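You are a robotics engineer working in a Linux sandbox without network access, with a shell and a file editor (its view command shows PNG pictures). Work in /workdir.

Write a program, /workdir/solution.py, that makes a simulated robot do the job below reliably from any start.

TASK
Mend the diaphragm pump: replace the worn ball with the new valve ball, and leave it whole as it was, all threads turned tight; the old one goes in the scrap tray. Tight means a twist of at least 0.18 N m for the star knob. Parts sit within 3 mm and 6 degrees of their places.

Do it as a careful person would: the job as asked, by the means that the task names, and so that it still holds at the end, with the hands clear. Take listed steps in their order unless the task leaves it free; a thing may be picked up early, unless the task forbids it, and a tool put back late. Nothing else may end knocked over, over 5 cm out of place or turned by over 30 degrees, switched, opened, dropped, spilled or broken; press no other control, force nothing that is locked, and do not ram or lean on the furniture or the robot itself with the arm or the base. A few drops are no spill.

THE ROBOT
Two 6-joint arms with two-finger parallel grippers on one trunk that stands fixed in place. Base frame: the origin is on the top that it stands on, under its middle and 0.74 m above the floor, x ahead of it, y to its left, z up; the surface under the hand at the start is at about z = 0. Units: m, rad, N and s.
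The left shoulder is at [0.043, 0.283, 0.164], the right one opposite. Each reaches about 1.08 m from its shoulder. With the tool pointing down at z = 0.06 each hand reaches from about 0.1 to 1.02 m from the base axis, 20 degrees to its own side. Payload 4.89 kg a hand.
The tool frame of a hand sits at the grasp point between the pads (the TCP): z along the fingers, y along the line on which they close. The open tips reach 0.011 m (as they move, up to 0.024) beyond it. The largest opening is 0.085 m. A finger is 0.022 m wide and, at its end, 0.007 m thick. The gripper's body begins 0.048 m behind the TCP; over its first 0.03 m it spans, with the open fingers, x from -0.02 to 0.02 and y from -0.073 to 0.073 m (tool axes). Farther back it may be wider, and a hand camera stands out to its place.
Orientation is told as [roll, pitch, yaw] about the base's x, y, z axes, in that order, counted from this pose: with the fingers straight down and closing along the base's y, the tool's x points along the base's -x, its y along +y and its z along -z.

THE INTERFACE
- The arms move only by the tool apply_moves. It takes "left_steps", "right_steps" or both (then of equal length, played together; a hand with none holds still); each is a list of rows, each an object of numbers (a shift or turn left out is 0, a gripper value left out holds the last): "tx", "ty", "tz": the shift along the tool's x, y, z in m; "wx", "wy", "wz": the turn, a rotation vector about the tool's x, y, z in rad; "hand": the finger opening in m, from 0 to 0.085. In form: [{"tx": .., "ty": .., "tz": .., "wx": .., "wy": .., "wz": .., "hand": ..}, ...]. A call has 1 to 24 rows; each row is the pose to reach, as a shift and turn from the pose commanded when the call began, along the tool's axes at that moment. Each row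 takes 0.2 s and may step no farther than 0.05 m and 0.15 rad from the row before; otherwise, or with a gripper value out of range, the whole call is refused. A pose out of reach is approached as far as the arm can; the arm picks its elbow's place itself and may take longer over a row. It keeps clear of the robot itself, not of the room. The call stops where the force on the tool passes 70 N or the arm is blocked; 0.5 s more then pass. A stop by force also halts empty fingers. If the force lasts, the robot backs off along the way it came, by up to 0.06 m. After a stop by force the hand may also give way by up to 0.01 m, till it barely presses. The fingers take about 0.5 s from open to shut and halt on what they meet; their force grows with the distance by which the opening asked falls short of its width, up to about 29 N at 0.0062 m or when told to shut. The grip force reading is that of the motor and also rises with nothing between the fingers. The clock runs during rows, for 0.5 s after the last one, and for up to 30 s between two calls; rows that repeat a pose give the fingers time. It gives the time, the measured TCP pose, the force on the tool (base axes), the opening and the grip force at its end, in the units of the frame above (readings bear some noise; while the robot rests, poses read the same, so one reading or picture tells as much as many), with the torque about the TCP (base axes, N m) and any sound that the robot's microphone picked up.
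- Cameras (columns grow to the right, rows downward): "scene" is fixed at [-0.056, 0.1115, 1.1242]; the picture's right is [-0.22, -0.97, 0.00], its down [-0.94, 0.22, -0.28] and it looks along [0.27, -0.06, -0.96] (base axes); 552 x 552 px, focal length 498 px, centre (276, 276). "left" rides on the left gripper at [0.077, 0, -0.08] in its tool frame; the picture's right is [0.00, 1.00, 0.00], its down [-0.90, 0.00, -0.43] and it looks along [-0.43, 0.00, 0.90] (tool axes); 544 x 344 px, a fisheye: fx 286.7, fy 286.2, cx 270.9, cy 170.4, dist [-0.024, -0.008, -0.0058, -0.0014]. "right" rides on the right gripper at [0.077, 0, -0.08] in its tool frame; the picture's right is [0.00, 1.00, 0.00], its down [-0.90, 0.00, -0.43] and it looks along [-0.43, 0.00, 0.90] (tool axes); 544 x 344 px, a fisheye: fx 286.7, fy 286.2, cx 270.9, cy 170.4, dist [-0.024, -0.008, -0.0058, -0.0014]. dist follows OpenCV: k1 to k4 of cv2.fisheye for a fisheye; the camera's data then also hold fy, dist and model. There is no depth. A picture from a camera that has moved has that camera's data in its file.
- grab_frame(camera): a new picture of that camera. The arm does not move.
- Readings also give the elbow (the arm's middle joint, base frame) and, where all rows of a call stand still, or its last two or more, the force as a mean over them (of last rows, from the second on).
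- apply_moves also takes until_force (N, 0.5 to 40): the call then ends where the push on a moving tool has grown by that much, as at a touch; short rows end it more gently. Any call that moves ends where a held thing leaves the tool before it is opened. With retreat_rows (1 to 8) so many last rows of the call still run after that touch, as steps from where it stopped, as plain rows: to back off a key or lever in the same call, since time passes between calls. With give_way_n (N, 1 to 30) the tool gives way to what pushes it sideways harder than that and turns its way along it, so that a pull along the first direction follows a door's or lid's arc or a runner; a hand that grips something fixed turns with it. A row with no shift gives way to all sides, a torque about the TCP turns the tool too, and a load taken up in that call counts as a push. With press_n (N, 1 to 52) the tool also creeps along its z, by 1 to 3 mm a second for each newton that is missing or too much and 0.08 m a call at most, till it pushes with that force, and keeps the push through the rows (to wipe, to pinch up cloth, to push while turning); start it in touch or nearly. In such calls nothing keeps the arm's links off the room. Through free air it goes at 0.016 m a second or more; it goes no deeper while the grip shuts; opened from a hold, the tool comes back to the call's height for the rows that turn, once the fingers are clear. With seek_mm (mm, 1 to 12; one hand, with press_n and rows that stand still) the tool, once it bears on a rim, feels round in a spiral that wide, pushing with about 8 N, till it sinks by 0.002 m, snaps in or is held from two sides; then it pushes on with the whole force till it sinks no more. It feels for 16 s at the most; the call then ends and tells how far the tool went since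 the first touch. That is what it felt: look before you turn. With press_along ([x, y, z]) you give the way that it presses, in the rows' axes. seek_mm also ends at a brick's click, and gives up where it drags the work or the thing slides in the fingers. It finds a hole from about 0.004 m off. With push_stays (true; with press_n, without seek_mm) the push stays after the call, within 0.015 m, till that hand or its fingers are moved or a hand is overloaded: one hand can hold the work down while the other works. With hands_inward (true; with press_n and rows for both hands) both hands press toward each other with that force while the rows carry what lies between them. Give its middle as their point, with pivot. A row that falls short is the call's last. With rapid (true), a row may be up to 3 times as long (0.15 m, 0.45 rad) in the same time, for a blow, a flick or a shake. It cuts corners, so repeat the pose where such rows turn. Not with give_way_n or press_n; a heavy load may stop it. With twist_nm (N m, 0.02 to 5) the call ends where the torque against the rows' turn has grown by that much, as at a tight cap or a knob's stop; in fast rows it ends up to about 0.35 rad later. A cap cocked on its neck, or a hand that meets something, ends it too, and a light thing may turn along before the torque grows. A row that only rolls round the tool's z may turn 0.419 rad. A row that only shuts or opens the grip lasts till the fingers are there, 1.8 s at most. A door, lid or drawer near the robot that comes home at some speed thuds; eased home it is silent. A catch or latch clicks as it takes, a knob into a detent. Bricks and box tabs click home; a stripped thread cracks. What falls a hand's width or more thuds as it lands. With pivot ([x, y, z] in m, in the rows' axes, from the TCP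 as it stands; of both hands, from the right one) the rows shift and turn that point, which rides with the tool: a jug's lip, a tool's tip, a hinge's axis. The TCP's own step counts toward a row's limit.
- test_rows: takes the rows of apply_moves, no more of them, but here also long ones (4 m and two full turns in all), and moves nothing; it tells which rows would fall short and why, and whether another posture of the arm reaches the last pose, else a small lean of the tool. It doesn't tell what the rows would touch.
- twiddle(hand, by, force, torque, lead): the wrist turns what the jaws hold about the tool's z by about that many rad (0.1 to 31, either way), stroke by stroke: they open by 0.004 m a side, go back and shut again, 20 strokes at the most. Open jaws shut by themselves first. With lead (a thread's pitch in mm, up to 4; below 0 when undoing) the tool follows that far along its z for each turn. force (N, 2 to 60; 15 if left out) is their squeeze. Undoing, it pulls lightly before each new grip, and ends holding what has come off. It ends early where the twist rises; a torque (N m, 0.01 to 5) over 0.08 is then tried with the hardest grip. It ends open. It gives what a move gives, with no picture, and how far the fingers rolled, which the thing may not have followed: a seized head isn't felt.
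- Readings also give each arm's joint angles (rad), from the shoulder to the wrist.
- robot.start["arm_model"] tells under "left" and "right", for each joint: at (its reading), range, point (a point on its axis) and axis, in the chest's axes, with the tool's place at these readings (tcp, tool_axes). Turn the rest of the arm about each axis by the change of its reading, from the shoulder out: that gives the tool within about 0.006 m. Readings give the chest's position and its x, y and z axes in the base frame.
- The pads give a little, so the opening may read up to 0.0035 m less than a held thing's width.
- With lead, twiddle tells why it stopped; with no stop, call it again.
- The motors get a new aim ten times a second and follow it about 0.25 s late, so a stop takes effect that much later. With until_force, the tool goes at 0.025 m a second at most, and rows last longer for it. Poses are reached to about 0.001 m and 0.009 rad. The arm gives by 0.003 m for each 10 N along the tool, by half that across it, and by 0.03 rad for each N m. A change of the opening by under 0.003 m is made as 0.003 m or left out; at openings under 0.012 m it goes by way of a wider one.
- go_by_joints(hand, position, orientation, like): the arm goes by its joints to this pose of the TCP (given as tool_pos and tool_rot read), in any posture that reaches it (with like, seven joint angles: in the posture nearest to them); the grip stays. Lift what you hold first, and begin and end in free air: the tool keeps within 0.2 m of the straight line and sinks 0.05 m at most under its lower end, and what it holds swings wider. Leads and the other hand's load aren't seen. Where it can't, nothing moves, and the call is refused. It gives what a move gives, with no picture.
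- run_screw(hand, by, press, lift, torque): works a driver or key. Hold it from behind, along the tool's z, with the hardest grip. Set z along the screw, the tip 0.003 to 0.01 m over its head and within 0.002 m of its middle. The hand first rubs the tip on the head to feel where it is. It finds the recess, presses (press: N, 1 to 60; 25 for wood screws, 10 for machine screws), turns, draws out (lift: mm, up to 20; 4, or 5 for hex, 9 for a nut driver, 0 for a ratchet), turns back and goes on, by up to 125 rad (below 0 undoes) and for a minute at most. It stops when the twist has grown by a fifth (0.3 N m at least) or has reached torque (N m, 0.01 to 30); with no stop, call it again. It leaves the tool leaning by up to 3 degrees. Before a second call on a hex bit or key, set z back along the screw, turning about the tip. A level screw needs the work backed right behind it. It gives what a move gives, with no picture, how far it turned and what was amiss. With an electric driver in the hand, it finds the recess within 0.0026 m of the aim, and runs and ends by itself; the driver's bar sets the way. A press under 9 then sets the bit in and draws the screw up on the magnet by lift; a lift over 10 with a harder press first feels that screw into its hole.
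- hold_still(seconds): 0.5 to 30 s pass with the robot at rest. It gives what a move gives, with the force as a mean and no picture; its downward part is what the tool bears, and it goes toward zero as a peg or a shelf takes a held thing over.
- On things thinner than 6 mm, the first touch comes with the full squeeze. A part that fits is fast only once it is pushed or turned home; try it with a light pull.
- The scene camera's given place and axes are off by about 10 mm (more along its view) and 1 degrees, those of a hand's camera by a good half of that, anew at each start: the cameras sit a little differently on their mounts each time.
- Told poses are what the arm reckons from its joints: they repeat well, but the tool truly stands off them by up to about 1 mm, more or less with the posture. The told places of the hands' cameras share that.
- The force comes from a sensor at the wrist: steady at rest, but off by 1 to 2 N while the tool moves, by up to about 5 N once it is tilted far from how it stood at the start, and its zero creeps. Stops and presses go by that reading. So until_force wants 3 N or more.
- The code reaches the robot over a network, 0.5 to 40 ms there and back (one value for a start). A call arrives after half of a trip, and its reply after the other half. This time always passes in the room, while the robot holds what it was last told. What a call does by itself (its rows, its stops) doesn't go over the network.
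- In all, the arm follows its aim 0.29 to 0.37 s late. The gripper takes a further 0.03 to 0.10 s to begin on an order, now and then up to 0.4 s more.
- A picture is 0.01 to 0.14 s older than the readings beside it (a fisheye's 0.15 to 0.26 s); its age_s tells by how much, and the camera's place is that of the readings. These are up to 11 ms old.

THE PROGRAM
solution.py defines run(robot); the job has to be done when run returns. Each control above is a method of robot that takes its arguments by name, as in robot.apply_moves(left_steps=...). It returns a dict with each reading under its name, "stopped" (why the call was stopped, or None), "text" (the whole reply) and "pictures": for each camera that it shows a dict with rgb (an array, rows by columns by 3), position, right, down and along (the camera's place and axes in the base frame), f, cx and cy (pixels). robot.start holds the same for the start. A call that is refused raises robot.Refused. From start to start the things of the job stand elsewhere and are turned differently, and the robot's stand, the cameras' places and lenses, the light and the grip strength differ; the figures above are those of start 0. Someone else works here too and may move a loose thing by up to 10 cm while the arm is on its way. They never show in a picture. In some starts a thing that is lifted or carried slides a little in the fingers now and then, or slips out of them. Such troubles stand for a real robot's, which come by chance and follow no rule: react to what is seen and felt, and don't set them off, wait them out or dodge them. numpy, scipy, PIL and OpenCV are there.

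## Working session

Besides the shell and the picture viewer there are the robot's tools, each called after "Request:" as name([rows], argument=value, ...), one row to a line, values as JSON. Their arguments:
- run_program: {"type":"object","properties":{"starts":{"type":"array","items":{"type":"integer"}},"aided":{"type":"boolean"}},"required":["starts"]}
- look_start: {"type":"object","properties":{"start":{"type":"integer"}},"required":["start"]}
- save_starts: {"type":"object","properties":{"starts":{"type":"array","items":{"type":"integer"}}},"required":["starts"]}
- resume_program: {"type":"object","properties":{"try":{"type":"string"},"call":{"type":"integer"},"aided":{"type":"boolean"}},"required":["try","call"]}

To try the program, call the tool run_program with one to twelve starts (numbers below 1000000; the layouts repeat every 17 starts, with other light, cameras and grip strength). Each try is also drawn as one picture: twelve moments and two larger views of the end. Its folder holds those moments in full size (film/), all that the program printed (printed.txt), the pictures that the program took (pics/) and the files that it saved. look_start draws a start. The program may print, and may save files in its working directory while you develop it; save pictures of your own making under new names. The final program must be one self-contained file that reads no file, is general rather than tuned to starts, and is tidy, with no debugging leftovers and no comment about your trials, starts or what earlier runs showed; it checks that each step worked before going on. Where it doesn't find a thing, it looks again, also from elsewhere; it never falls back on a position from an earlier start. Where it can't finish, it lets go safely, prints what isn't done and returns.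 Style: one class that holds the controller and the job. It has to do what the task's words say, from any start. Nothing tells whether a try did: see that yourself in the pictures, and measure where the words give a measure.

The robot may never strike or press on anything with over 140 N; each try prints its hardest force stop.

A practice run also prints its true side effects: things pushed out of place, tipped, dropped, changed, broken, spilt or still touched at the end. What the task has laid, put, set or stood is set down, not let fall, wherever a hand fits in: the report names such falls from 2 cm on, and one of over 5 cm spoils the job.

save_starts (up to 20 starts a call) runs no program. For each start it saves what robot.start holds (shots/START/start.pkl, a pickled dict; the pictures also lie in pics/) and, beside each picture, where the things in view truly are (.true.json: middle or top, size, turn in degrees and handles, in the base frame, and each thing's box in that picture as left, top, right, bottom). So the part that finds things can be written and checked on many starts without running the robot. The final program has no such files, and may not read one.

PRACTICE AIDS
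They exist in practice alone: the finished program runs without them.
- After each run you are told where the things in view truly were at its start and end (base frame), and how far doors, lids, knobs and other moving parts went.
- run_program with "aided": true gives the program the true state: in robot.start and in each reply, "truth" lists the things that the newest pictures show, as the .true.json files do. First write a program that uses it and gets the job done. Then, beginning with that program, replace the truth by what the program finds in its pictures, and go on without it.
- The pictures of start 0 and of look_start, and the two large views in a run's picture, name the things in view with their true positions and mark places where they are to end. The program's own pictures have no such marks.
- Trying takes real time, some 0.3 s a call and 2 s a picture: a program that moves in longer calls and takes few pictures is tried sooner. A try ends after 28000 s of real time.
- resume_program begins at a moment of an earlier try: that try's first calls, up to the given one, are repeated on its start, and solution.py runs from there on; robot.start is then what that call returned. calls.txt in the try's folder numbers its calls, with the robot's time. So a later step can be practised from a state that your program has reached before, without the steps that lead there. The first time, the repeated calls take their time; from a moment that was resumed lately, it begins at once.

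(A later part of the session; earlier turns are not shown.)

```bash
cd /workdir; cat src/x_aid.py src/y_drop.py src/z_stat.py dev/mk.sh dev/off.py dev/q1.py dev/q1.sh
```

```text
# ---- development only: logging against the truth (the truth steers nothing)
import pickle, time, sys, traceback
LOUD = True
TRUE = {'knob': ('star knob',), 'manifold': ('outlet manifold',), 'ball': ('valve ball', 'worn ball'),
        'tray': ('scrap tray',), 'rest': ('ball rest',), 'leaflet': ('leaflet',), 'pump': ('outlet manifold',)}
def true_place(t, kind):
    if 'top' in t: return frame(t['top'][0], t['top'][1], 0, np.radians(t['yaw'] + 90))
    c = np.array(t['centre']); yaw = np.radians(t['yaw'])
    if kind == 'ball': return frame(*c)
    if kind == 'knob': return frame(*c, yaw) @ frame(-0.0012, 0, -0.011)
    return frame(c[0], c[1], 0 if kind == 'pump' else c[2] - t['size'][2] / 2, yaw + np.pi / 2)
def r3(a): return np.round(np.array(a, float), 3).tolist()
class Spy:
    def __init__(s, robot, owner): s.r, s.o = robot, owner
    def __getattr__(s, k): return getattr(s.r, k)
    def grab_frame(s, **k):
        o = s.r.grab_frame(**k); s.o.truth = o.get('truth') or []; return o
class Aided(PumpMender):
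    def __init__(s, robot):
        super().__init__(Spy(robot, s)); s.meta = []; s.log = open('log.txt', 'w'); s.truth = []; s.fits = []; s.cpu = time.process_time()
    def say(s, *a, loud=False):
        print('%6.1f' % s.now['clock'], *a, file=s.log, flush=True)
        if loud and LOUD: print('%.0f' % s.now['clock'], *a)
    def call(s, control, **k):
        cpu = time.process_time() - s.cpu
        if cpu > 2: s.say('CPU %.1f' % cpu, [f.name for f in traceback.extract_stack()[-7:-1]])
        st = super().call(control, **k); s.cpu = time.process_time()
        rows = k.get(s.hand + '_steps', [])
        extra = [l for l in s.now['text'].split('\n') if 'sound' in l or 'heard' in l or 'micro' in l]
        s.say('   ', control, len(rows), {a: b for a, b in k.items() if 'steps' not in a}, s.hand, np.round(s.measured_pose(s.hand), 4).tolist(), 'w', s.read('gripper_width'), 'F', s.read('force').tolist(), 'T', s.read('ft_torque').tolist(), (st or '')[:130], extra or '')
        if st and not k.keys() & {'until_force', 'torque', 'twist_nm', 'seek_mm'}: s.say('STOP', st[:110], r3(s.measured_pose(s.hand)), loud=True)
        return st
    def shortfall(s, way):
        t = super().shortfall(way)
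        if t and len(way) != 2: s.say('NOT IN REACH', r3(way[-1]), t[26:150])
        return t
    def look(s):
        v = super().look()
        tag = '/'.join(f.name for f in traceback.extract_stack()[-4:-1] if f.name not in ('mend', 'persist')) + ' ' + getattr(s, 'sought', '')
        s.meta.append(dict(tag=tag, cam=s.hand, truth=s.truth, held=s.held, in_hand=s.in_hand.copy(), where={k: v.copy() for k, v in s.where.items()}, clock=s.now['clock'],
                           mount=s.mount, read={k: v for k, v in s.now.items() if k not in ('pictures', 'text', 'truth', 'arm_model')}))
        pickle.dump(s.meta, open('meta.pkl', 'wb')); s.say('LOOK', len(s.meta) - 1, tag); v.truth = s.truth
        return v
    def fit(s, views, *a, **k):
        f = super().fit(views, *a, **k); s.fits.append((round(float(f.quality), 2), round(float(f.place[2, 2]), 1))); return f
    def judge(s, what, name, truth):
        kind, place = KIND[name], s.where[name]
        ts = [t for t in truth if t['name'] in TRUE[kind] and (t['name'] == 'worn ball') == (name == 'worn ball')]
        best = sorted(s.fits)[::-1]; best = best[:1] + [f for f in best if f[1] != best[0][1]][:1]; s.fits = []
        if not ts: return s.say(what, name, r3(place[:3, 3]), 'NO TRUTH', best, loud=kind != 'leaflet')
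        t = min(ts, key=lambda t: apart(true_place(t, kind), place)); T = true_place(t, kind)
        tilt = np.degrees(np.arccos(np.clip(place[2, 2], -1, 1))); odd = kind != 'ball' and (tilt > 5 or (t.get('tilt') or 0) > 5)
        if odd:
            pts = carry(place, np.concatenate(SHAPE[kind])); d = ((pts.min(0) + pts.max(0)) / 2 - t['centre']) * 1000
        else: d = (place - T)[:3, 3] * 1000
        per = {'knob': 72, 'ball': 1e-9}.get(kind, 180); dy = (np.degrees(pose_of(place)[3] - pose_of(T)[3]) + per / 2) % per - per / 2
        s.say(what, name, r3(place[:3, 3]), 'err', np.round(d, 1).tolist(), 'yaw %.1f' % dy, 'tilt %.0f/%s' % (tilt, t.get('tilt')), best, loud=odd or (np.linalg.norm(d) > (8 if kind in ('tray', 'leaflet') else 4)))
    def find(s, name, views):
        s.fits = []; ok = super().find(name, views)
        if ok: s.judge('FOUND', name, [t for v in views for t in v.truth])
        else: s.say('NOT FOUND', name, sorted(s.fits)[::-1][:3], loud=True)
        return ok
    def look_again(s, name):
        s.fits = []; s.sought = name; ok = super().look_again(name)
        if ok: s.judge('AGAIN', name, s.truth)
        return ok
    def search(s, name):
        s.sought = name; s.say('SEARCH', name, r3(s.where.get(name, np.eye(4))[:3, 3]), s.fits[-1:], loud=True); super().search(name)
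    def survey(s):
        super().survey(); s.say('SURVEYED', {h: np.round(p[:3, 3], 4).tolist() for h, p in s.pump_for.items()})
    def hover(s, name, options, hands, *a):
        p = super().hover(name, options, hands, *a); s.say('HOVER', name, s.hand, 'held', s.held, None if p is None else r3(p), loud=p is None); return p
    def take(s, name, bound_for):
        n = len(s.balked); ok = super().take(name, bound_for); s.say('TAKE', name, ok, 'BALKED' * (len(s.balked) > n), loud=len(s.balked) > n); return ok
    def put(s, places, onto=None):
        name = s.held; ok = super().put(places, onto); s.say('PUT', name, ok, s.held, loud=not ok); return ok
    def start_thread(s, top):
        t = super().start_thread(top); s.say('THREAD', t, loud=not t); return t
    def persist(s, step, *a):
        s.say('STEP', step.__name__, a); return super().persist(step, *a)
def run(robot):
    m = Aided(robot); t = time.process_time()
    try: m.mend()
    except Exception: print(traceback.format_exc()[-900:])
    print('END %.0f' % m.now['clock'], 'cpu', round(time.process_time() - t))


# ---- development only: lets parts fall on purpose, to practise getting them back
class Drops(Aided):
    left = {}; countdown = None; since = None; carrying = False
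    def __init__(s, robot):
        super().__init__(robot); s.rng = np.random.default_rng(int(abs(robot.start['pictures']['scene']['rgb'].sum()))); s.drops = []
    def venture(s, poses):
        if s.held and s.left.get(s.held, 0) > 0 and s.held_straight() and s.countdown is None:
            zs = np.array([p[2] for p in poses]); ok = np.nonzero(zs > LEAST_Z)[0]
            if len(ok) and (zs.max() > 0.15 or s.rng.random() < 0.3):
                k = int(s.rng.choice(ok)); poses = poses[:k + 2]; s.countdown = k; s.left[s.held] -= 1
        return super().venture(poses)
    def send(s, rows, **k):
        if s.countdown is not None:
            if s.countdown < len(rows):
                rows[s.countdown]['hand'] = 0.056; s.countdown = None; name = s.held
                if KIND[name] == 'knob':
                    for r in rows[-2:]: r['wy'] += 0.06
                st = super().send(rows, **k); at = s.measured(s.hand) @ s.in_hand
                s.call('hold_still', seconds=4); s.dropped = (name, at); s.since = s.now['clock']
                return st or 'dropped'
            s.countdown -= len(rows)
        return super().send(rows, **k)
    def spy(s, name):
        s.robot.grab_frame(camera='scene'); s.meta.append(dict(tag='scene', cam='scene', clock=s.now['clock'], truth=s.truth, where={}, mount=s.mount))
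        ts = [t for t in s.truth if t['name'] in TRUE[KIND[name]] and (t['name'] == 'worn ball') == (name == 'worn ball')]
        others = [p for n, p in s.where.items() if n != name and KIND[n] == KIND[name] and (n == 'worn ball') == (name == 'worn ball')]
        return [t for t in ts if all(np.linalg.norm(p[:3, 3] - t['centre']) > 0.03 for p in others)]
    def search(s, name):
        d, s.dropped = getattr(s, 'dropped', None), None
        if d:
            ts = s.spy(name); t = ts[0] if ts else None
            s.say('DROP', name, 'from', r3(d[1][:3, 3]), 'to', t and (r3(t['centre']), t.get('tilt'), 'way %.3f' % np.linalg.norm(d[1][:2, 3] - t['centre'][:2])), loud=True)
            if t and t['centre'][2] < -0.1: s.where.pop(name); raise RuntimeError('on the floor')
        super().search(name)
    def look(s):
        if s.since and s.now['clock'] - s.since > 330: s.since = None; raise RuntimeError('practice time is up')
        return super().look()
    def attempt(s, step, *a):
        try: s.since = None; return s.persist(step, *a)
        except RuntimeError as e:
            s.say('FAILED', step.__name__, a, e, loud=True); s.since = None
            if s.held: s.let_go()
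    def mend(s):
        s.persist(s.keep_room); s.left = dict(LEFT)
        if 'first knob' in LEFT:
            s.where.pop('room for the manifold'); s.left = dict.fromkeys(KNOBS, 1)
            for n in [n for n in KNOBS if s.attempt(s.take_off, n)]:
                s.left[n] = LEFT[n] - 1; s.say('DONE', n, n in s.where and s.attempt(s.screw_on, n), loud=True)
        else:
            for step in [*[(s.take_off, n) for n in (*KNOBS, 'manifold')], (s.find_balls,), (s.scrap,), (s.fill_seats,), (s.close_pump,)]:
                try: s.say('DONE', step[0].__name__, s.attempt(*step), loud=step[0].__name__ in ('close_pump', 'scrap', 'fill_seats'))
                except KeyError as e: s.say('LOST', e, loud=True)
        s.let_go()
def run(robot):
    m = Drops(robot); t = time.process_time()
    try: m.mend()
    except Exception: print(traceback.format_exc()[-900:])
    print('END %.0f' % m.now['clock'], 'cpu', round(time.process_time() - t))
LOUD = False
class Stat(Drops):
    def lose(s, name, step, *a):
        s.left = {name: 1}
        try:
            for _ in range(4):
                if step(*a): return s.say('NO DROP', name)
        except InterruptedError:
            s.held = None; at = (s.dropped or (name, s.aim[s.hand]))[1]; s.dropped = None; s.where.pop(name); s.call('hold_still', seconds=10)
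            s.withdraw(); ts = s.spy(name); s.sought = name
            if not ts:
                s.look_round(at[:2, 3], [s.hand]); s.withdraw()
                ts = [t for m in s.meta[-3:] for t in m['truth'] if t['name'] in TRUE[KIND[name]] and (t['name'] == 'worn ball') == (name == 'worn ball')]
                ts = [t for t in ts if all(np.linalg.norm(p[:3, 3] - t['centre']) > 0.02 for n, p in s.where.items() if KIND[n] == KIND[name])]
            t = ts[0] if ts else None
            s.say('DROP', name, 'from', r3(at[:3, 3]), 'to', t and (r3(t['centre']), t.get('tilt'), 'way %.3f' % np.linalg.norm(at[:2, 3] - t['centre'][:2])))
            s.since = None
            if t and t['centre'][2] > -0.1:
                s.look_round(np.array(t['centre'][:2]), s.hands_for(frame(*t['centre'])))
                s.where[name] = true_place(t, KIND[name])
    def mend(s):
        s.persist(s.keep_room)
        for n in KNOBS: s.persist(s.take_off, n)
        s.lose('manifold', s.take_off, 'manifold')
        if 'manifold' not in s.where: s.where['manifold'] = frame(2, 2)
        if s.on_top('manifold'): return s.let_go()
        s.persist(s.find_balls)
        s.lose('worn ball', s.scrap)
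        s.lose('new ball', s.bring, 'new ball', lambda: s.homes('new ball')[0])
        s.lose('sound ball', s.bring, 'sound ball', lambda: s.where['tray'] @ frame(z=TRAY_FLOOR + BALL))
        s.let_go()
def run(robot):
    m = Stat(robot); m.dropped = None
    try: m.mend()
    except Exception: m.say(traceback.format_exc()); print(traceback.format_exc()[-200:])
#!/bin/sh
# mk.sh [aid] : build solution.py (with the logging subclass if "aid") and dev/sol.py
cd /workdir
cat src/a_head.py src/b_vision.py src/c_motion.py src/d_sight.py src/e_job.py > dev/sol.py
if [ "$1" = aid ]; then cat dev/sol.py src/x_aid.py > solution.py; fi
if [ "$1" = final ]; then cp dev/sol.py solution.py; fi
if [ "$1" = drop ]; then cat dev/sol.py src/x_aid.py src/y_drop.py > solution.py; echo "$2" >> solution.py; fi
"""offline harness: the real class, fed with recorded pictures"""
import sys,pickle,time,re,glob,json,numpy as np,cv2
sys.path.insert(0,'/workdir/dev')
from sol import *
from data import load,mosaic,save
np.set_printoptions(suppress=True,linewidth=200,precision=4)
class Fake:
    class Refused(Exception): pass
    def __init__(s,n): s.start=pickle.load(open(f'/workdir/shots/{n%17}/start.pkl','rb'))
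    def hold_still(s,seconds): return dict(s.p['read'],stopped=None,text='')
    def grab_frame(s,camera): return {'pictures':{camera:s.p}}
def rig(run):
    n=int(re.search(r'start(\d+)',run).group(1)); r=Fake(n); m=PumpMender(r); m.S=load('/workdir/runs/'+run); m.n=n
    for p in m.S: p['tag']={'s':'survey','c':'pump'}[p['tag'][0]] if re.fullmatch('[sc]\\d',p['tag']) else p['tag']
    return m
def view(m,i):
    p=m.S[i]; m.robot.p=p; m.hand=p['cam']; m.held=p.get('held'); m.in_hand=p.get('in_hand',np.eye(4))
    v=m.look(); v.p=p; v.rgb=p['rgb']; v.i=i; m.held=None
    return v
TRUE = {'knob': ('star knob',), 'manifold': ('outlet manifold',), 'ball': ('valve ball', 'worn ball'),
        'tray': ('scrap tray',), 'rest': ('ball rest',), 'leaflet': ('leaflet',),'pump':('outlet manifold',)}
def true_place(t, kind):
    if 'top' in t: return frame(t['top'][0], t['top'][1], 0, np.radians(t['yaw'] + 90))
    c = np.array(t['centre']); yaw = np.radians(t['yaw'])
    if kind == 'ball': return frame(*c)
    if kind == 'knob': return frame(*c, yaw) @ frame(-0.0012, 0, -0.011)
    return frame(c[0], c[1], 0 if kind=='pump' else c[2] - t['size'][2] / 2, yaw + np.pi / 2)
def err(name,place,views):
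    kind=KIND[name]; ts=[t for v in views for t in (v.p['truth'] or []) if t['name'] in TRUE[kind] and (t['name']=='worn ball')==(name=='worn ball')]
    if not ts: return 'no truth'
    t=min(ts,key=lambda t:apart(true_place(t,kind),place)); T=true_place(t,kind)
    per={'knob':72,'ball':1e-9}.get(kind,180)
    dy=(np.degrees(pose_of(place)[3]-pose_of(T)[3])+per/2)%per-per/2
    return 'd(mm) %s dyaw %.1f tilt %.0f/%s'%(np.round((place-T)[:3,3]*1000,1),dy,np.degrees(np.arccos(np.clip(place[2,2],-1,1))),t.get('tilt'))
def overlay(m,v,names=None,scale=2):
    im=cv2.resize(v.rgb,None,fx=scale,fy=scale,interpolation=cv2.INTER_CUBIC)
    for name,place in (names or m.where).items():
        for b in SHAPE[KIND[name]]:
            q=carry(m.to_camera(v)@place,b)
            if q[:,2].max()<0.01: continue
            u=lens(v,rim(q)[0]); cv2.polylines(im,[(((u+0.5)*scale-0.5)*8).astype(np.int32)],True,(255,255,0),1,cv2.LINE_AA,3)
    return im
def surveyed(run,npump=3):
    m=rig(run); V=[view(m,i) for i,p in enumerate(m.S) if p['tag']=='survey']
    m.map_bench(V); m.find('pump',V); m.where['manifold']=m.on_pump(0,DECK)
    for hand in 'right','left':
        V+=[view(m,i) for i,p in enumerate(m.S) if p['tag']=='pump' and p['cam']==hand][:npump]
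        f=m.fit([v for v in V if v.hand==hand],'pump',m.where['pump'],FLAT,(14,10,6,3,2,2)); m.mount=f.mount; m.hand=hand; m.move_pump(f.place); m.pump_for[hand]=f.place
    m.map_bench(V)
    return m,V
def closeup(m,v,name,place,half=60,scale=4,reach=2):
    """crops of picture, solid map and colour map with the outline's points"""
    c=lens(v,carry(m.to_camera(v),place[:3,3][None]+[0,0,0.005]))[0].round().astype(int)
    pts,out,miss,st,so,co,_=edges(v,[carry(m.to_camera(v)@place,b) for b in SHAPE[KIND[name]]],COLOUR[name],reach)
    ims=[]
    for k,a in enumerate((v.rgb,v.maps['solid'],v.maps[COLOUR[name]])):
        if a.ndim==2: a=np.where(np.isnan(a)[...,None],[0,0,90],np.nan_to_num(a)[...,None]*255).astype(np.uint8)
        else: a=(255*(a/255.)**0.7).astype(np.uint8)
        a=cv2.warpAffine(a,np.array([[scale,0,(half-c[0])*scale+(scale-1)/2],[0,scale,(half-c[1])*scale+(scale-1)/2]],float),(2*half*scale,)*2,flags=cv2.INTER_CUBIC)
        if k<2:
          for u,s,mi in zip(lens(v,pts),st,miss):
            cv2.circle(a,tuple(((u-c+half)*scale+(scale-1)/2).round().astype(int).tolist()),2,(255,0,0) if s==0 else (255,255,0) if abs(mi)>1.5 else (0,255,0) if s>0.45 else (0,200,255),-1)
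        ims.append(a)
    return ims
def truth_place(p,name,near=None):
    kind=KIND[name]; ts=[t for t in p['truth'] if t['name'] in TRUE[kind] and (t['name']=='worn ball')==(name=='worn ball')]
    near=p['where'][name] if near is None else near
    return min((true_place(t,kind) for t in ts),key=lambda P:apart(P,near))
def replay(run,i,m=None):
    """the mender as it stood at look i of a run of the new program, and that view"""
    if m is None:
        m=rig(run)
        for h in SIDE: view(m,[k for k,p in enumerate(m.S) if p['cam']==h][0])
    p=m.S[i]; m.where={k:v.copy() for k,v in p['where'].items()}; m.mount=dict(p['mount'])
    return m,view(m,i)
def zoom(m,v,centre,half,blocks,size=400,gamma=0.6):
    eye=np.linalg.inv(m.to_camera(v)); d=centre-eye[:3,3]; dist=np.linalg.norm(d); z=d/dist; x=np.cross(z,[0,0,1.]); x/=np.linalg.norm(x); y=np.cross(z,x)
    g=np.linspace(-half,half,size); X,Y=np.meshgrid(g,g); pts=centre+X[...,None]*x+Y[...,None]*y
    im=cv2.remap(v.rgb,lens(v,carry(np.linalg.inv(eye),pts)),None,cv2.INTER_CUBIC); im=(255*(im/255.)**gamma).astype(np.uint8)
    for p in blocks:
        q=(p-eye[:3,3])@np.array([x,y,z]).T; u=(q[:,:2]/q[:,2:]*dist/half+1)*(size-1)/2
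        cv2.polylines(im,[(cv2.convexHull(u.astype(np.float32))*8).astype(np.int32)],True,(0,255,255),1,cv2.LINE_AA,3)
    return im
def between(run,a,b):
    m,_=replay(run,0); V=[]
    for i,p in enumerate(m.S):
        if a<p['clock']<b: m,v=replay(run,i,m); V.append(v)
    return m,V
"""replays every look_round of a search through locate()"""
from off import *
import os
def prepare(run):
    m,_=replay(run,0); V=[]
    n=next(i for i,p in enumerate(m.S) if i>5 and not p['tag'].startswith(('keep_room/survey','survey/survey','survey/look_round','keep_room')) ) if 0 else 12
    for i in range(n): m,v=replay(run,i,m); V.append(v)
    m.mount=dict(m.S[n]['mount']) if m.S[n]['where'] else m.mount; m.map_bench(V); return m,V
def groups(m):
    g=[]
    for i,p in enumerate(m.S):
        ok=i>=12 and 'look_round' in p['tag'] and 'find_balls/look_round' not in p['tag']
        if g and (not ok or len(g)==3 or p['cam']!=m.S[g[-1]]['cam']): yield g; g=[]
        if ok: g.append(i)
    if g: yield g
def centre(kind,place):
    pts=carry(place,np.concatenate(SHAPE[kind])); return (pts.min(0)+pts.max(0))/2
def case(m,run,g):
    V=[replay(run,i,m)[1] for i in g]; name=V[0].p['tag'].split(' ',1)[1]; kind=KIND[name]; m.where.pop(name,None)
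    ts={tuple(t['centre']):t for v in V for t in v.p['truth'] if 'centre' in t and t['name'] in TRUE[kind] and (t['name']=='worn ball')==(name=='worn ball')}
    ts=[t for t in ts.values() if all(np.linalg.norm(centre(kind,p)-t['centre'])>0.02 for n,p in m.where.items() if KIND[n]==kind and 'room' not in n) and t['centre'][2]>-0.1]
    return V,name,kind,ts
if __name__=='__main__':
  for run in sys.argv[2:]:
    m,_=prepare(run); out=open(f'../v/q1_{run}.txt','w'); last=None; rep=0
    for g in groups(m):
        if len(g)<2: continue
        V,name,kind,ts=case(m,run,g)
        if sys.argv[1] not in ('all',kind): continue
        mid=np.mean([v.eye[:2,3] for v in V],axis=0)
        key=tuple(np.round(mid/0.03)); 
        if key==last: continue
        last=key
        t0=time.time(); f=m.locate(name,V); dt=time.time()-t0
        t=min(ts,key=lambda t:np.linalg.norm(t['centre'][:2]-mid),default=None)
        if f.place is not None and ts: t=min(ts,key=lambda u:np.linalg.norm(u['centre']-centre(kind,f.place))>0.015 and 1+(u is not t))
        e=np.linalg.norm(t['centre']-centre(kind,f.place))*1000 if t and f.place is not None else 999
        tilt=np.degrees(np.arccos(np.clip(f.place[2,2],-1,1))) if f.place is not None else -1
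        print(run,g[0],kind,'HIT' if e<15 else 'miss' if t else 'none','q %.2f'%f.quality,'err %.0f'%e,'tilt %.0f/%s'%(tilt,t and t.get('tilt')),'dist %.2f'%(np.linalg.norm(t['centre'][:2]-mid) if t else 9),
              'true',t and np.round(t['centre'],3).tolist(),'got',None if f.place is None else np.round(f.place[:3,3],3).tolist(),'%.1fs'%dt,file=out,flush=True)
#!/bin/sh
# q1.sh kind runs...
k=$1; shift; cd /workdir/dev; rm -f ../v/q1_*.txt
echo "$@" | tr ' ' '\n' | OMP_NUM_THREADS=1 OPENBLAS_NUM_THREADS=1 xargs -P2 -n1 python3 q1.py $k 2>&1 | tail -20; cat ../v/q1_*.txt > ../v/q1.all
```

```bash
cd /workdir; dev/mk.sh; ls runs | tr '\n' ' '; time dev/q1.sh knob $(ls runs | grep -E '^01[78]') ; wc -l v/q1.all
```

```text
002_start0 003_start0 004_start0 005_start0 006_start0 007_start0 008_start0 009_start0 010_start0 010_start2 011_start1 011_start11 011_start12 011_start15 011_start16 011_start3 011_start4 011_start5 011_start6 011_start8 012_start1 012_start3 013_start3 014_start1 014_start3 014_start4 014_start6 015_start1 015_start3 015_start4 015_start6 016_start0 016_start3 017_start1 017_start11 017_start12 017_start13 017_start15 017_start2 017_start4 017_start5 017_start6 017_start7 017_start8 017_start9 018_start17 018_start18 018_start19 018_start20 018_start21 018_start24 018_start25 018_start26 018_start28 018_start29 018_start31 018_start32 019_start34 019_start35 019_start36 019_start37 019_start39 019_start40 019_start42 019_start44 019_start45 019_start47 019_start48 019_start50 69 v/q1.allbash: dev/q1.sh: Permission denied

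real	0m0.009s
user	0m0.003s
sys	0m0.007s
```

```bash
cd /workdir; chmod +x dev/*.sh; cp v/q1.all v/q1.019; time dev/q1.sh knob $(ls runs | grep -E '^01[78]') ; wc -l v/q1.all; sort -k4,4 -k6,6 v/q1.all | cut -c1-150 | awk '{$3=""; print}' | head -220
```

```text
Still running in the background as job /tmp/bash_jobs.1000/65b315599132 (pid 5826).
```

```bash
cd /workdir; ls v/q1_*.txt | wc -l; cat v/q1_*.txt | wc -l; cat v/q1_*.txt | awk '{print $1,$2,$4,$6,$8,$10,$12,$14,$15,$16,$18,$19,$20,$21}' | sed 's/_start/:/' | sort -k3,3 -k4,4 | awk '$3!="none" || $4>0.5' | head -200
```

```text
22
226
018:21 125 HIT 0.39 7 58/152 0.34 [0.119, -0.021, 0.027] [0.134, -0.032, 0.017] 8.8s
018:29 23 HIT 0.45 1 180/180 0.27 [0.28, 0.268, 0.011] [0.28, 0.268, 0.022] 8.8s
018:24 134 HIT 0.48 1 180/180 0.28 [0.338, -0.017, 0.011] [0.339, -0.019, 0.022] 6.6s
018:29 26 HIT 0.48 1 180/180 0.29 [0.28, 0.268, 0.011] [0.281, 0.267, 0.022] 9.9s
018:24 122 HIT 0.49 0 180/180 0.30 [0.338, -0.017, 0.011] [0.338, -0.018, 0.022] 10.7s
018:24 137 HIT 0.49 1 180/180 0.29 [0.338, -0.017, 0.011] [0.338, -0.018, 0.022] 8.0s
018:29 58 HIT 0.49 2 180/180 0.20 [0.28, 0.268, 0.011] [0.282, 0.267, 0.022] 4.2s
018:21 93 HIT 0.50 5 0/56 0.23 [0.125, 0.263, 0.014] [0.128, 0.259, 0.0] 14.6s
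018:25 53 HIT 0.56 8 58/180 0.34 [-0.056, 0.097, 0.011] [-0.07, 0.1, 0.007] 5.9s
017:1 91 HIT 0.59 3 90/90 0.34 [-0.037, -0.092, 0.017] [-0.034, -0.079, 0.015] 12.3s
018:20 44 HIT 0.59 8 90/180 0.03 [0.106, 0.035, 0.021] [0.1, 0.018, 0.025] 16.8s
017:1 94 HIT 0.63 2 90/90 0.16 [-0.037, -0.092, 0.017] [-0.026, -0.096, 0.015] 11.1s
018:21 84 HIT 0.65 7 90/152 0.13 [0.119, -0.021, 0.027] [0.115, -0.015, 0.025] 16.2s
017:1 39 HIT 0.66 5 58/90 0.24 [-0.037, -0.092, 0.017] [-0.03, -0.095, 0.007] 11.7s
017:1 24 HIT 0.67 5 52/90 0.22 [-0.037, -0.092, 0.017] [-0.029, -0.095, 0.01] 11.4s
018:21 81 HIT 0.67 2 90/152 0.11 [0.119, -0.021, 0.027] [0.13, -0.023, 0.025] 17.8s
018:24 113 HIT 0.67 7 90/180 0.26 [0.338, -0.017, 0.011] [0.33, -0.031, 0.015] 11.6s
017:1 15 HIT 0.70 3 58/90 0.08 [-0.037, -0.092, 0.017] [-0.029, -0.093, 0.007] 13.8s
018:19 25 HIT 0.70 3 58/49 0.21 [0.419, 0.024, 0.014] [0.411, 0.015, 0.007] 13.5s
017:1 112 HIT 0.71 3 58/90 0.29 [-0.037, -0.092, 0.017] [-0.03, -0.099, 0.007] 17.1s
018:21 105 HIT 0.71 4 90/152 0.11 [0.119, -0.021, 0.027] [0.131, -0.035, 0.025] 15.2s
018:20 35 HIT 0.72 3 180/180 0.22 [0.106, 0.035, 0.021] [0.106, 0.037, 0.032] 19.0s
018:21 87 HIT 0.72 10 58/152 0.26 [0.119, -0.021, 0.027] [0.126, -0.017, 0.017] 17.0s
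017:15 15 HIT 0.73 1 180/180 0.22 [-0.108, -0.011, 0.011] [-0.107, -0.01, 0.022] 10.7s
017:1 103 HIT 0.74 3 58/90 0.47 [-0.037, -0.092, 0.017] [-0.028, -0.092, 0.007] 15.8s
018:18 14 HIT 0.75 2 180/180 0.27 [0.174, 0.431, 0.011] [0.174, 0.433, 0.022] 12.4s
018:21 99 HIT 0.75 2 90/152 0.04 [0.119, -0.021, 0.027] [0.129, -0.011, 0.025] 13.5s
018:24 107 HIT 0.75 1 180/180 0.18 [0.338, -0.017, 0.011] [0.338, -0.019, 0.022] 9.2s
018:19 74 HIT 0.80 5 52/49 0.01 [0.419, 0.024, 0.014] [0.413, 0.017, 0.007] 13.4s
018:20 38 HIT 0.80 3 180/180 0.23 [0.106, 0.035, 0.021] [0.106, 0.036, 0.032] 17.5s
018:25 47 HIT 0.81 1 180/180 0.08 [-0.056, 0.097, 0.011] [-0.057, 0.098, 0.022] 15.8s
017:1 109 HIT 0.82 4 58/90 0.21 [-0.037, -0.092, 0.017] [-0.03, -0.098, 0.007] 18.3s
018:20 32 HIT 0.82 3 180/180 0.07 [0.106, 0.035, 0.021] [0.104, 0.036, 0.032] 18.7s
018:25 23 HIT 0.83 1 180/180 0.10 [-0.056, 0.097, 0.011] [-0.057, 0.098, 0.022] 12.9s
018:31 18 HIT 0.86 1 0/0 0.30 [0.328, 0.258, 0.011] [0.328, 0.257, 0.0] 16.5s
017:15 18 HIT 0.87 1 180/180 0.16 [-0.108, -0.011, 0.011] [-0.107, -0.01, 0.022] 9.6s
018:28 14 HIT 0.87 5 0/49 0.06 [0.028, 0.06, 0.014] [0.031, 0.064, 0.0] 12.7s
018:24 49 HIT 0.88 1 180/180 0.08 [0.207, 0.25, 0.011] [0.206, 0.25, 0.022] 14.2s
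018:24 95 HIT 0.88 0 180/180 0.09 [0.338, -0.017, 0.011] [0.338, -0.018, 0.022] 12.4s
018:18 17 HIT 0.89 2 180/180 0.16 [0.174, 0.431, 0.011] [0.172, 0.433, 0.022] 9.6s
018:24 34 HIT 0.89 1 180/180 0.08 [0.207, 0.25, 0.011] [0.207, 0.25, 0.022] 16.5s
018:24 98 HIT 0.89 0 180/180 0.21 [0.338, -0.017, 0.011] [0.338, -0.018, 0.022] 13.5s
018:25 29 HIT 0.89 1 180/180 0.07 [-0.056, 0.097, 0.011] [-0.057, 0.098, 0.022] 17.3s
018:24 101 HIT 0.90 1 180/180 0.15 [0.338, -0.017, 0.011] [0.338, -0.018, 0.022] 1.2s
018:24 67 HIT 0.90 1 180/180 0.14 [0.142, 0.266, 0.011] [0.141, 0.267, 0.022] 14.2s
018:29 53 HIT 0.90 1 180/180 0.08 [0.28, 0.268, 0.011] [0.281, 0.267, 0.022] 4.1s
018:31 37 HIT 0.90 1 180/180 0.00 [0.197, 0.117, 0.011] [0.197, 0.117, 0.022] 10.1s
018:31 49 HIT 0.90 1 180/180 0.00 [0.197, 0.117, 0.011] [0.197, 0.117, 0.022] 9.9s
018:28 22 HIT 0.91 2 180/180 0.17 [0.001, -0.213, 0.011] [-0.002, -0.214, 0.022] 2.6s
018:29 41 HIT 0.91 0 180/180 0.08 [0.28, 0.268, 0.011] [0.281, 0.267, 0.022] 3.9s
018:29 50 HIT 0.91 2 180/180 0.46 [0.28, 0.268, 0.011] [0.279, 0.267, 0.022] 2.6s
018:31 40 HIT 0.91 2 180/180 0.25 [0.197, 0.117, 0.011] [0.196, 0.116, 0.022] 2.5s
018:32 57 HIT 0.91 2 180/180 0.15 [-0.065, -0.129, 0.011] [-0.067, -0.128, 0.022] 3.1s
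017:11 39 HIT 0.93 4 58/56 0.12 [0.294, -0.096, 0.014] [0.293, -0.087, 0.007] 3.1s
018:18 37 HIT 0.93 4 58/56 0.13 [0.288, 0.013, 0.013] [0.286, 0.002, 0.007] 3.3s
018:24 128 HIT 0.93 0 180/180 0.00 [0.338, -0.017, 0.011] [0.338, -0.018, 0.022] 4.1s
018:24 37 HIT 0.93 1 180/180 0.15 [0.207, 0.25, 0.011] [0.206, 0.249, 0.022] 3.4s
018:24 70 HIT 0.93 1 180/180 0.12 [0.142, 0.266, 0.011] [0.141, 0.267, 0.022] 3.1s
018:25 14 HIT 0.93 2 180/180 0.18 [-0.056, 0.097, 0.011] [-0.058, 0.098, 0.022] 1.5s
018:24 31 HIT 0.94 1 180/180 0.15 [0.207, 0.25, 0.011] [0.206, 0.25, 0.022] 3.3s
018:29 74 HIT 0.94 2 0/0 0.18 [0.318, 0.028, 0.011] [0.32, 0.031, 0.0] 0.8s
018:29 85 HIT 0.94 1 0/0 0.21 [0.286, 0.086, 0.011] [0.287, 0.088, 0.0] 0.8s
018:31 46 HIT 0.94 2 180/180 0.18 [0.197, 0.117, 0.011] [0.196, 0.118, 0.022] 2.5s
018:31 55 HIT 0.94 1 180/180 0.00 [0.197, 0.117, 0.011] [0.197, 0.117, 0.022] 3.4s
018:19 20 HIT 0.95 1 180/180 0.00 [0.535, 0.575, 0.011] [0.536, 0.576, 0.022] 1.0s
018:24 125 HIT 0.95 0 180/180 0.22 [0.338, -0.017, 0.011] [0.338, -0.018, 0.022] 1.4s
018:24 40 HIT 0.95 1 180/180 0.08 [0.207, 0.25, 0.011] [0.207, 0.25, 0.022] 5.3s
018:32 63 HIT 0.96 2 180/180 0.19 [-0.065, -0.129, 0.011] [-0.067, -0.129, 0.022] 1.1s
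018:29 82 HIT 0.97 1 0/0 0.17 [0.286, 0.086, 0.011] [0.285, 0.086, 0.0] 0.9s
018:18 40 HIT 0.98 4 58/56 0.01 [0.288, 0.013, 0.013] [0.287, 0.002, 0.007] 3.4s
018:29 71 HIT 0.98 0 180/180 0.34 [0.28, 0.268, 0.011] [0.281, 0.268, 0.022] 3.2s
017:11 33 HIT 0.99 3 0/0 0.10 [-0.045, 0.252, 0.011] [-0.045, 0.249, 0.0] 1.4s
018:24 46 HIT 0.99 1 180/180 0.30 [0.207, 0.25, 0.011] [0.207, 0.25, 0.022] 3.1s
018:29 62 HIT 0.99 4 58/56 0.08 [0.319, -0.083, 0.014] [0.327, -0.076, 0.007] 3.2s
018:24 18 HIT 1.00 1 0/0 0.00 [0.165, -0.049, 0.167] [0.165, -0.048, 0.155] 0.2s
018:24 86 HIT 1.00 2 0/0 0.00 [0.251, 0.215, 0.011] [0.25, 0.215, 0.0] 3.6s
018:29 77 HIT 1.00 1 0/0 0.00 [0.318, 0.028, 0.011] [0.32, 0.029, 0.0] 2.6s
018:29 88 HIT 1.00 1 0/0 0.00 [0.286, 0.086, 0.011] [0.287, 0.087, 0.0] 2.6s
018:31 13 HIT 1.00 2 0/0 0.00 [0.135, 0.049, 0.167] [0.136, 0.048, 0.154] 0.1s
018:31 21 HIT 1.00 1 0/0 0.00 [0.328, 0.258, 0.011] [0.329, 0.259, 0.0] 3.7s
018:29 35 miss 0.16 540 58/180 0.37 [0.28, 0.268, 0.011] [-0.05, 0.711, 0.007] 3.3s
018:29 32 miss 0.25 761 58/180 0.31 [0.28, 0.268, 0.011] [0.601, -0.431, 0.007] 4.3s
018:29 44 miss 0.26 503 58/180 0.30 [0.28, 0.268, 0.011] [0.609, 0.638, 0.007] 3.1s
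017:1 51 miss 0.28 195 58/90 0.44 [-0.037, -0.092, 0.017] [-0.005, -0.273, 0.007] 16.6s
018:29 47 miss 0.28 414 58/180 0.40 [0.28, 0.268, 0.011] [-0.052, 0.535, 0.007] 4.0s
018:32 35 miss 0.29 212 58/180 0.19 [0.045, 0.055, 0.011] [0.096, -0.153, 0.007] 9.2s
018:21 102 miss 0.30 146 58/56 0.12 [0.125, 0.263, 0.014] [0.134, 0.114, 0.017] 11.5s
018:31 64 miss 0.31 203 90/180 0.44 [0.197, 0.117, 0.011] [0.061, 0.256, 0.019] 9.4s
018:21 68 miss 0.32 628 58/56 0.38 [0.125, 0.263, 0.014] [0.621, 0.637, 0.007] 8.0s
018:32 32 miss 0.32 213 90/180 0.45 [0.045, 0.055, 0.011] [0.049, 0.256, 0.019] 9.5s
018:21 35 miss 0.33 459 58/56 0.12 [0.125, 0.263, 0.014] [0.117, -0.203, 0.007] 13.9s
017:1 82 miss 0.34 318 58/90 0.43 [-0.037, -0.092, 0.017] [0.249, -0.216, 0.011] 15.8s
018:21 38 miss 0.34 562 94/56 0.52 [0.125, 0.263, 0.014] [0.616, 0.543, 0.02] 6.4s
018:21 62 miss 0.34 505 58/56 0.12 [0.125, 0.263, 0.014] [0.146, -0.242, 0.019] 18.0s
017:1 30 miss 0.36 287 90/90 0.43 [-0.037, -0.092, 0.017] [0.208, 0.04, 0.015] 12.1s
018:21 26 miss 0.36 530 58/56 0.12 [0.125, 0.263, 0.014] [0.531, 0.592, 0.007] 12.7s
018:24 116 miss 0.36 837 58/180 0.60 [0.338, -0.017, 0.011] [-0.059, 0.732, 0.007] 6.2s
018:25 20 miss 0.36 141 90/180 0.37 [-0.056, 0.097, 0.011] [0.092, 0.085, 0.015] 12.4s
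017:1 106 miss 0.37 515 90/90 0.37 [-0.037, -0.092, 0.017] [0.325, 0.285, 0.015] 18.7s
018:20 50 miss 0.37 17 58/180 0.02 [0.106, 0.035, 0.021] [0.081, 0.036, 0.017] 19.4s
018:29 14 miss 0.37 429 180/180 0.06 [0.28, 0.268, 0.011] [0.151, -0.141, 0.022] 14.1s
018:19 14 miss 0.38 788 90/180 0.55 [0.535, 0.575, 0.011] [0.229, -0.162, 0.015] 13.3s
018:19 35 miss 0.38 384 58/56 0.01 [0.259, 0.134, 0.014] [0.162, -0.227, 0.019] 11.0s
018:28 19 miss 0.39 190 58/180 0.08 [0.001, -0.213, 0.011] [0.17, -0.157, 0.017] 14.5s
018:28 25 miss 0.39 386 180/180 0.08 [0.001, -0.213, 0.011] [0.151, 0.141, 0.022] 11.5s
018:32 26 miss 0.39 106 94/180 0.24 [0.045, 0.055, 0.011] [0.149, 0.058, 0.027] 8.4s
017:1 48 miss 0.40 199 58/90 0.38 [-0.037, -0.092, 0.017] [0.155, -0.046, 0.017] 12.3s
017:1 21 miss 0.41 269 90/90 0.21 [-0.037, -0.092, 0.017] [0.234, -0.161, 0.019] 11.7s
018:18 28 miss 0.41 368 90/49 0.09 [0.285, -0.42, 0.014] [0.17, -0.06, 0.025] 17.7s
018:20 41 miss 0.41 77 58/180 0.26 [0.106, 0.035, 0.021] [0.181, 0.042, 0.017] 15.4s
018:21 108 miss 0.41 41 58/152 0.42 [0.119, -0.021, 0.027] [0.14, -0.045, 0.017] 13.9s
018:21 56 miss 0.41 521 90/56 0.39 [0.125, 0.263, 0.014] [0.257, -0.236, 0.019] 13.9s
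018:29 38 miss 0.41 143 58/180 0.37 [0.28, 0.268, 0.011] [0.193, 0.14, 0.017] 7.4s
018:32 50 miss 0.41 137 180/180 0.40 [0.045, 0.055, 0.011] [0.149, 0.146, 0.022] 7.9s
018:32 60 miss 0.41 219 90/180 0.02 [-0.065, -0.129, 0.011] [0.152, -0.153, 0.015] 8.1s
017:1 36 miss 0.42 315 90/90 0.73 [-0.037, -0.092, 0.017] [0.229, -0.257, 0.019] 11.2s
018:24 81 miss 0.42 248 51/56 0.01 [0.263, 0.194, 0.014] [0.212, -0.038, 0.016] 14.5s
018:21 53 miss 0.43 511 90/56 0.31 [0.125, 0.263, 0.014] [0.202, -0.235, 0.019] 15.5s
018:25 50 miss 0.43 86 90/180 0.01 [-0.056, 0.097, 0.011] [0.013, 0.159, 0.019] 10.3s
018:31 34 miss 0.43 113 90/180 0.25 [0.197, 0.117, 0.011] [0.153, 0.009, 0.025] 9.9s
017:1 115 miss 0.44 317 58/90 0.53 [-0.037, -0.092, 0.017] [0.264, -0.202, 0.011] 16.3s
017:1 88 miss 0.44 318 90/90 0.38 [-0.037, -0.092, 0.017] [0.247, -0.209, 0.019] 14.0s
018:21 50 miss 0.44 504 90/56 0.33 [0.125, 0.263, 0.014] [0.161, -0.251, 0.027] 17.1s
018:29 17 miss 0.44 196 58/180 0.08 [0.28, 0.268, 0.011] [0.137, 0.146, 0.017] 6.7s
018:21 65 miss 0.45 97 58/56 0.30 [0.125, 0.263, 0.014] [0.144, 0.168, 0.017] 12.2s
018:25 32 miss 0.45 332 90/180 0.34 [-0.056, 0.097, 0.011] [0.15, -0.151, 0.015] 12.8s
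018:20 53 miss 0.46 17 90/180 0.46 [0.106, 0.035, 0.021] [0.111, 0.042, 0.025] 17.5s
018:24 110 miss 0.46 267 58/180 0.00 [0.338, -0.017, 0.011] [0.287, -0.268, 0.007] 10.8s
018:24 58 miss 0.46 489 58/56 0.01 [0.263, 0.193, 0.014] [0.592, 0.56, 0.007] 11.6s
018:32 20 miss 0.47 107 90/180 0.24 [0.045, 0.055, 0.011] [0.065, 0.157, 0.015] 10.1s
018:21 74 miss 0.48 140 90/56 0.01 [0.283, -0.044, 0.013] [0.146, -0.052, 0.015] 14.7s
018:18 22 miss 0.49 375 90/49 0.34 [0.285, -0.42, 0.014] [0.165, -0.053, 0.015] 16.5s
018:20 25 miss 0.49 493 58/56 0.17 [0.045, -0.266, 0.013] [0.103, 0.222, 0.011] 15.9s
018:24 119 miss 0.49 180 58/180 0.13 [0.338, -0.017, 0.011] [0.16, -0.044, 0.017] 11.2s
018:21 90 miss 0.50 104 90/56 0.11 [0.125, 0.263, 0.014] [0.145, 0.15, 0.015] 14.8s
018:24 104 miss 0.50 274 90/180 0.25 [0.338, -0.017, 0.011] [0.234, -0.264, 0.019] 12.0s
018:31 52 miss 0.50 138 58/180 0.12 [0.197, 0.117, 0.011] [0.157, 0.237, 0.019] 9.6s
018:32 47 miss 0.50 147 90/180 0.29 [0.045, 0.055, 0.011] [0.151, -0.04, 0.025] 9.6s
017:1 45 miss 0.51 333 90/90 0.33 [-0.037, -0.092, 0.017] [0.29, -0.16, 0.015] 9.9s
017:1 79 miss 0.51 318 90/90 0.24 [-0.037, -0.092, 0.017] [0.265, -0.2, 0.019] 15.3s
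017:1 85 miss 0.51 783 58/90 0.51 [-0.037, -0.092, 0.017] [0.671, -0.432, 0.007] 15.4s
018:21 113 miss 0.51 198 58/56 0.12 [0.125, 0.263, 0.014] [0.126, 0.065, 0.007] 15.5s
018:21 29 miss 0.51 492 90/56 0.21 [0.125, 0.263, 0.014] [0.145, -0.222, 0.027] 11.8s
018:24 14 miss 0.51 122 58/0 0.00 [0.224, 0.2, 0.011] [0.128, 0.142, 0.017] 15.3s
018:31 26 miss 0.51 363 58/56 0.05 [0.016, -0.096, 0.014] [0.153, 0.231, 0.019] 15.7s
017:1 42 miss 0.52 374 90/90 0.37 [-0.037, -0.092, 0.017] [0.285, -0.262, 0.019] 11.4s
018:19 17 miss 0.52 711 52/180 0.46 [0.535, 0.575, 0.011] [0.199, -0.041, 0.015] 14.2s
018:21 122 miss 0.52 636 90/152 0.40 [0.119, -0.021, 0.027] [0.614, -0.433, 0.015] 15.8s
018:24 28 miss 0.52 408 90/180 0.06 [0.207, 0.25, 0.011] [0.294, -0.159, 0.015] 15.3s
018:24 43 miss 0.52 233 90/180 0.25 [0.207, 0.25, 0.011] [0.145, 0.029, 0.025] 15.8s
018:21 41 miss 0.53 396 90/56 0.27 [0.125, 0.263, 0.014] [0.2, -0.13, 0.019] 15.2s
018:32 44 miss 0.53 161 58/180 0.25 [0.045, 0.055, 0.011] [0.173, -0.022, 0.017] 9.1s
018:25 26 miss 0.54 252 90/180 0.40 [-0.056, 0.097, 0.011] [0.149, -0.036, 0.025] 15.6s
018:21 119 miss 0.55 693 90/152 0.59 [0.119, -0.021, 0.027] [0.609, -0.522, 0.015] 11.0s
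018:21 96 miss 0.55 529 90/56 0.18 [0.125, 0.263, 0.014] [0.256, -0.244, 0.015] 15.0s
018:32 23 miss 0.55 217 90/180 0.13 [0.045, 0.055, 0.011] [0.065, 0.265, 0.019] 10.0s
018:24 131 miss 0.56 174 0/180 0.46 [0.338, -0.017, 0.011] [0.221, -0.147, 0.0] 6.0s
018:25 35 miss 0.56 145 90/180 0.39 [-0.056, 0.097, 0.011] [0.065, 0.158, 0.015] 11.6s
017:1 118 miss 0.57 316 58/90 0.44 [-0.037, -0.092, 0.017] [0.265, -0.207, 0.011] 16.9s
018:20 22 miss 0.57 535 86/56 0.12 [0.045, -0.266, 0.013] [0.068, 0.267, 0.018] 13.4s
018:25 44 miss 0.57 215 90/180 0.45 [-0.056, 0.097, 0.011] [0.066, 0.265, 0.015] 17.9s
017:1 27 miss 0.58 310 90/90 0.12 [-0.037, -0.092, 0.017] [0.234, -0.261, 0.015] 11.1s
018:18 25 miss 0.58 260 90/49 0.26 [0.285, -0.42, 0.014] [0.287, -0.161, 0.019] 13.3s
018:31 43 miss 0.58 125 90/180 0.00 [0.197, 0.117, 0.011] [0.068, 0.158, 0.019] 10.0s
018:31 61 miss 0.58 235 90/180 0.52 [0.197, 0.117, 0.011] [0.016, 0.257, 0.019] 8.2s
018:32 17 miss 0.58 217 90/180 0.07 [0.045, 0.055, 0.011] [0.065, 0.268, 0.019] 9.7s
018:32 41 miss 0.58 106 95/180 0.30 [0.045, 0.055, 0.011] [0.064, 0.159, 0.014] 11.0s
018:25 17 miss 0.59 416 90/180 0.04 [-0.056, 0.097, 0.011] [-0.316, 0.421, 0.015] 16.0s
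018:28 28 miss 0.59 496 52/180 0.23 [0.001, -0.213, 0.011] [0.073, 0.267, 0.007] 12.2s
018:20 17 miss 0.60 106 90/56 0.16 [0.17, 0.32, 0.013] [0.068, 0.264, 0.015] 16.4s
018:29 29 miss 0.60 848 58/180 0.49 [0.28, 0.268, 0.011] [0.608, -0.519, 0.007] 13.3s
018:20 14 miss 0.61 106 58/56 0.25 [0.17, 0.32, 0.013] [0.07, 0.267, 0.007] 17.3s
018:31 58 miss 0.61 589 90/180 0.28 [0.197, 0.117, 0.011] [-0.314, 0.418, 0.015] 9.8s
017:1 97 miss 0.62 340 90/90 0.50 [-0.037, -0.092, 0.017] [0.285, -0.159, 0.019] 13.4s
017:9 13 miss 0.62 168 90/56 0.04 [0.033, 0.146, 0.014] [0.151, 0.015, 0.025] 10.8s
018:21 59 miss 0.62 842 90/56 0.27 [0.125, 0.263, 0.014] [0.615, -0.417, 0.015] 16.5s
017:1 76 miss 0.63 764 90/90 0.45 [-0.037, -0.092, 0.017] [0.586, -0.509, 0.015] 17.6s
017:1 18 miss 0.64 247 90/90 0.15 [-0.037, -0.092, 0.017] [0.147, 0.077, 0.025] 16.0s
018:21 47 miss 0.64 517 90/56 0.80 [0.125, 0.263, 0.014] [0.256, -0.233, 0.015] 14.3s
018:29 56 miss 0.64 846 58/180 0.92 [0.28, 0.268, 0.011] [0.608, -0.517, 0.007] 5.3s
018:32 14 miss 0.64 101 90/180 0.05 [0.045, 0.055, 0.011] [0.071, 0.164, 0.015] 12.7s
018:32 29 miss 0.64 216 90/180 0.40 [0.045, 0.055, 0.011] [0.072, 0.256, 0.019] 9.5s
018:19 28 miss 0.65 292 58/49 0.01 [0.419, 0.024, 0.014] [0.136, -0.045, 0.017] 13.1s
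018:31 31 miss 0.66 126 90/180 0.11 [0.197, 0.117, 0.011] [0.067, 0.159, 0.015] 11.7s
017:1 33 miss 0.67 737 179/90 0.26 [-0.037, -0.092, 0.017] [0.618, -0.433, 0.02] 8.6s
017:11 42 miss 0.67 151 90/56 0.01 [0.294, -0.096, 0.014] [0.151, -0.02, 0.025] 15.8s
018:25 38 miss 0.67 191 58/180 0.07 [-0.056, 0.097, 0.011] [0.009, 0.265, 0.011] 13.9s
018:32 38 miss 0.69 223 90/180 0.16 [0.045, 0.055, 0.011] [0.069, 0.274, 0.015] 8.5s
017:1 100 miss 0.70 319 180/90 0.53 [-0.037, -0.092, 0.017] [0.258, -0.211, 0.026] 10.0s
018:28 31 miss 0.71 709 90/180 0.27 [0.001, -0.213, 0.011] [-0.314, 0.417, 0.015] 14.8s
018:21 111 miss 0.72 182 58/152 0.33 [0.119, -0.021, 0.027] [0.136, 0.149, 0.007] 7.2s
018:24 23 miss 0.72 252 48/56 0.01 [0.252, -0.025, 0.013] [0.228, -0.264, 0.011] 14.5s
018:21 116 miss 0.74 844 58/56 0.23 [0.125, 0.263, 0.014] [0.615, -0.439, 0.007] 10.8s
018:25 41 miss 0.76 219 90/180 0.23 [-0.056, 0.097, 0.011] [0.067, 0.268, 0.019] 13.0s
018:32 53 miss 0.79 218 90/180 0.34 [0.045, 0.055, 0.011] [0.014, 0.262, 0.019] 6.1s
018:21 44 miss 0.92 846 58/56 0.23 [0.125, 0.263, 0.014] [0.615, -0.42, 0.007] 1.4s
018:20 47 miss 1.00 150 0/180 0.27 [0.106, 0.035, 0.021] [0.134, 0.049, 0.157] 0.2s
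018:31 67 miss 1.00 183 0/180 0.04 [0.197, 0.117, 0.011] [0.135, 0.048, 0.157] 0.1s
017:9 32 none 0.51 999 90/None 9.00 None got [0.286, 0.019] 13.9s  
017:9 81 none 0.51 999 58/None 9.00 None got [0.132, 0.017] 11.7s  
```

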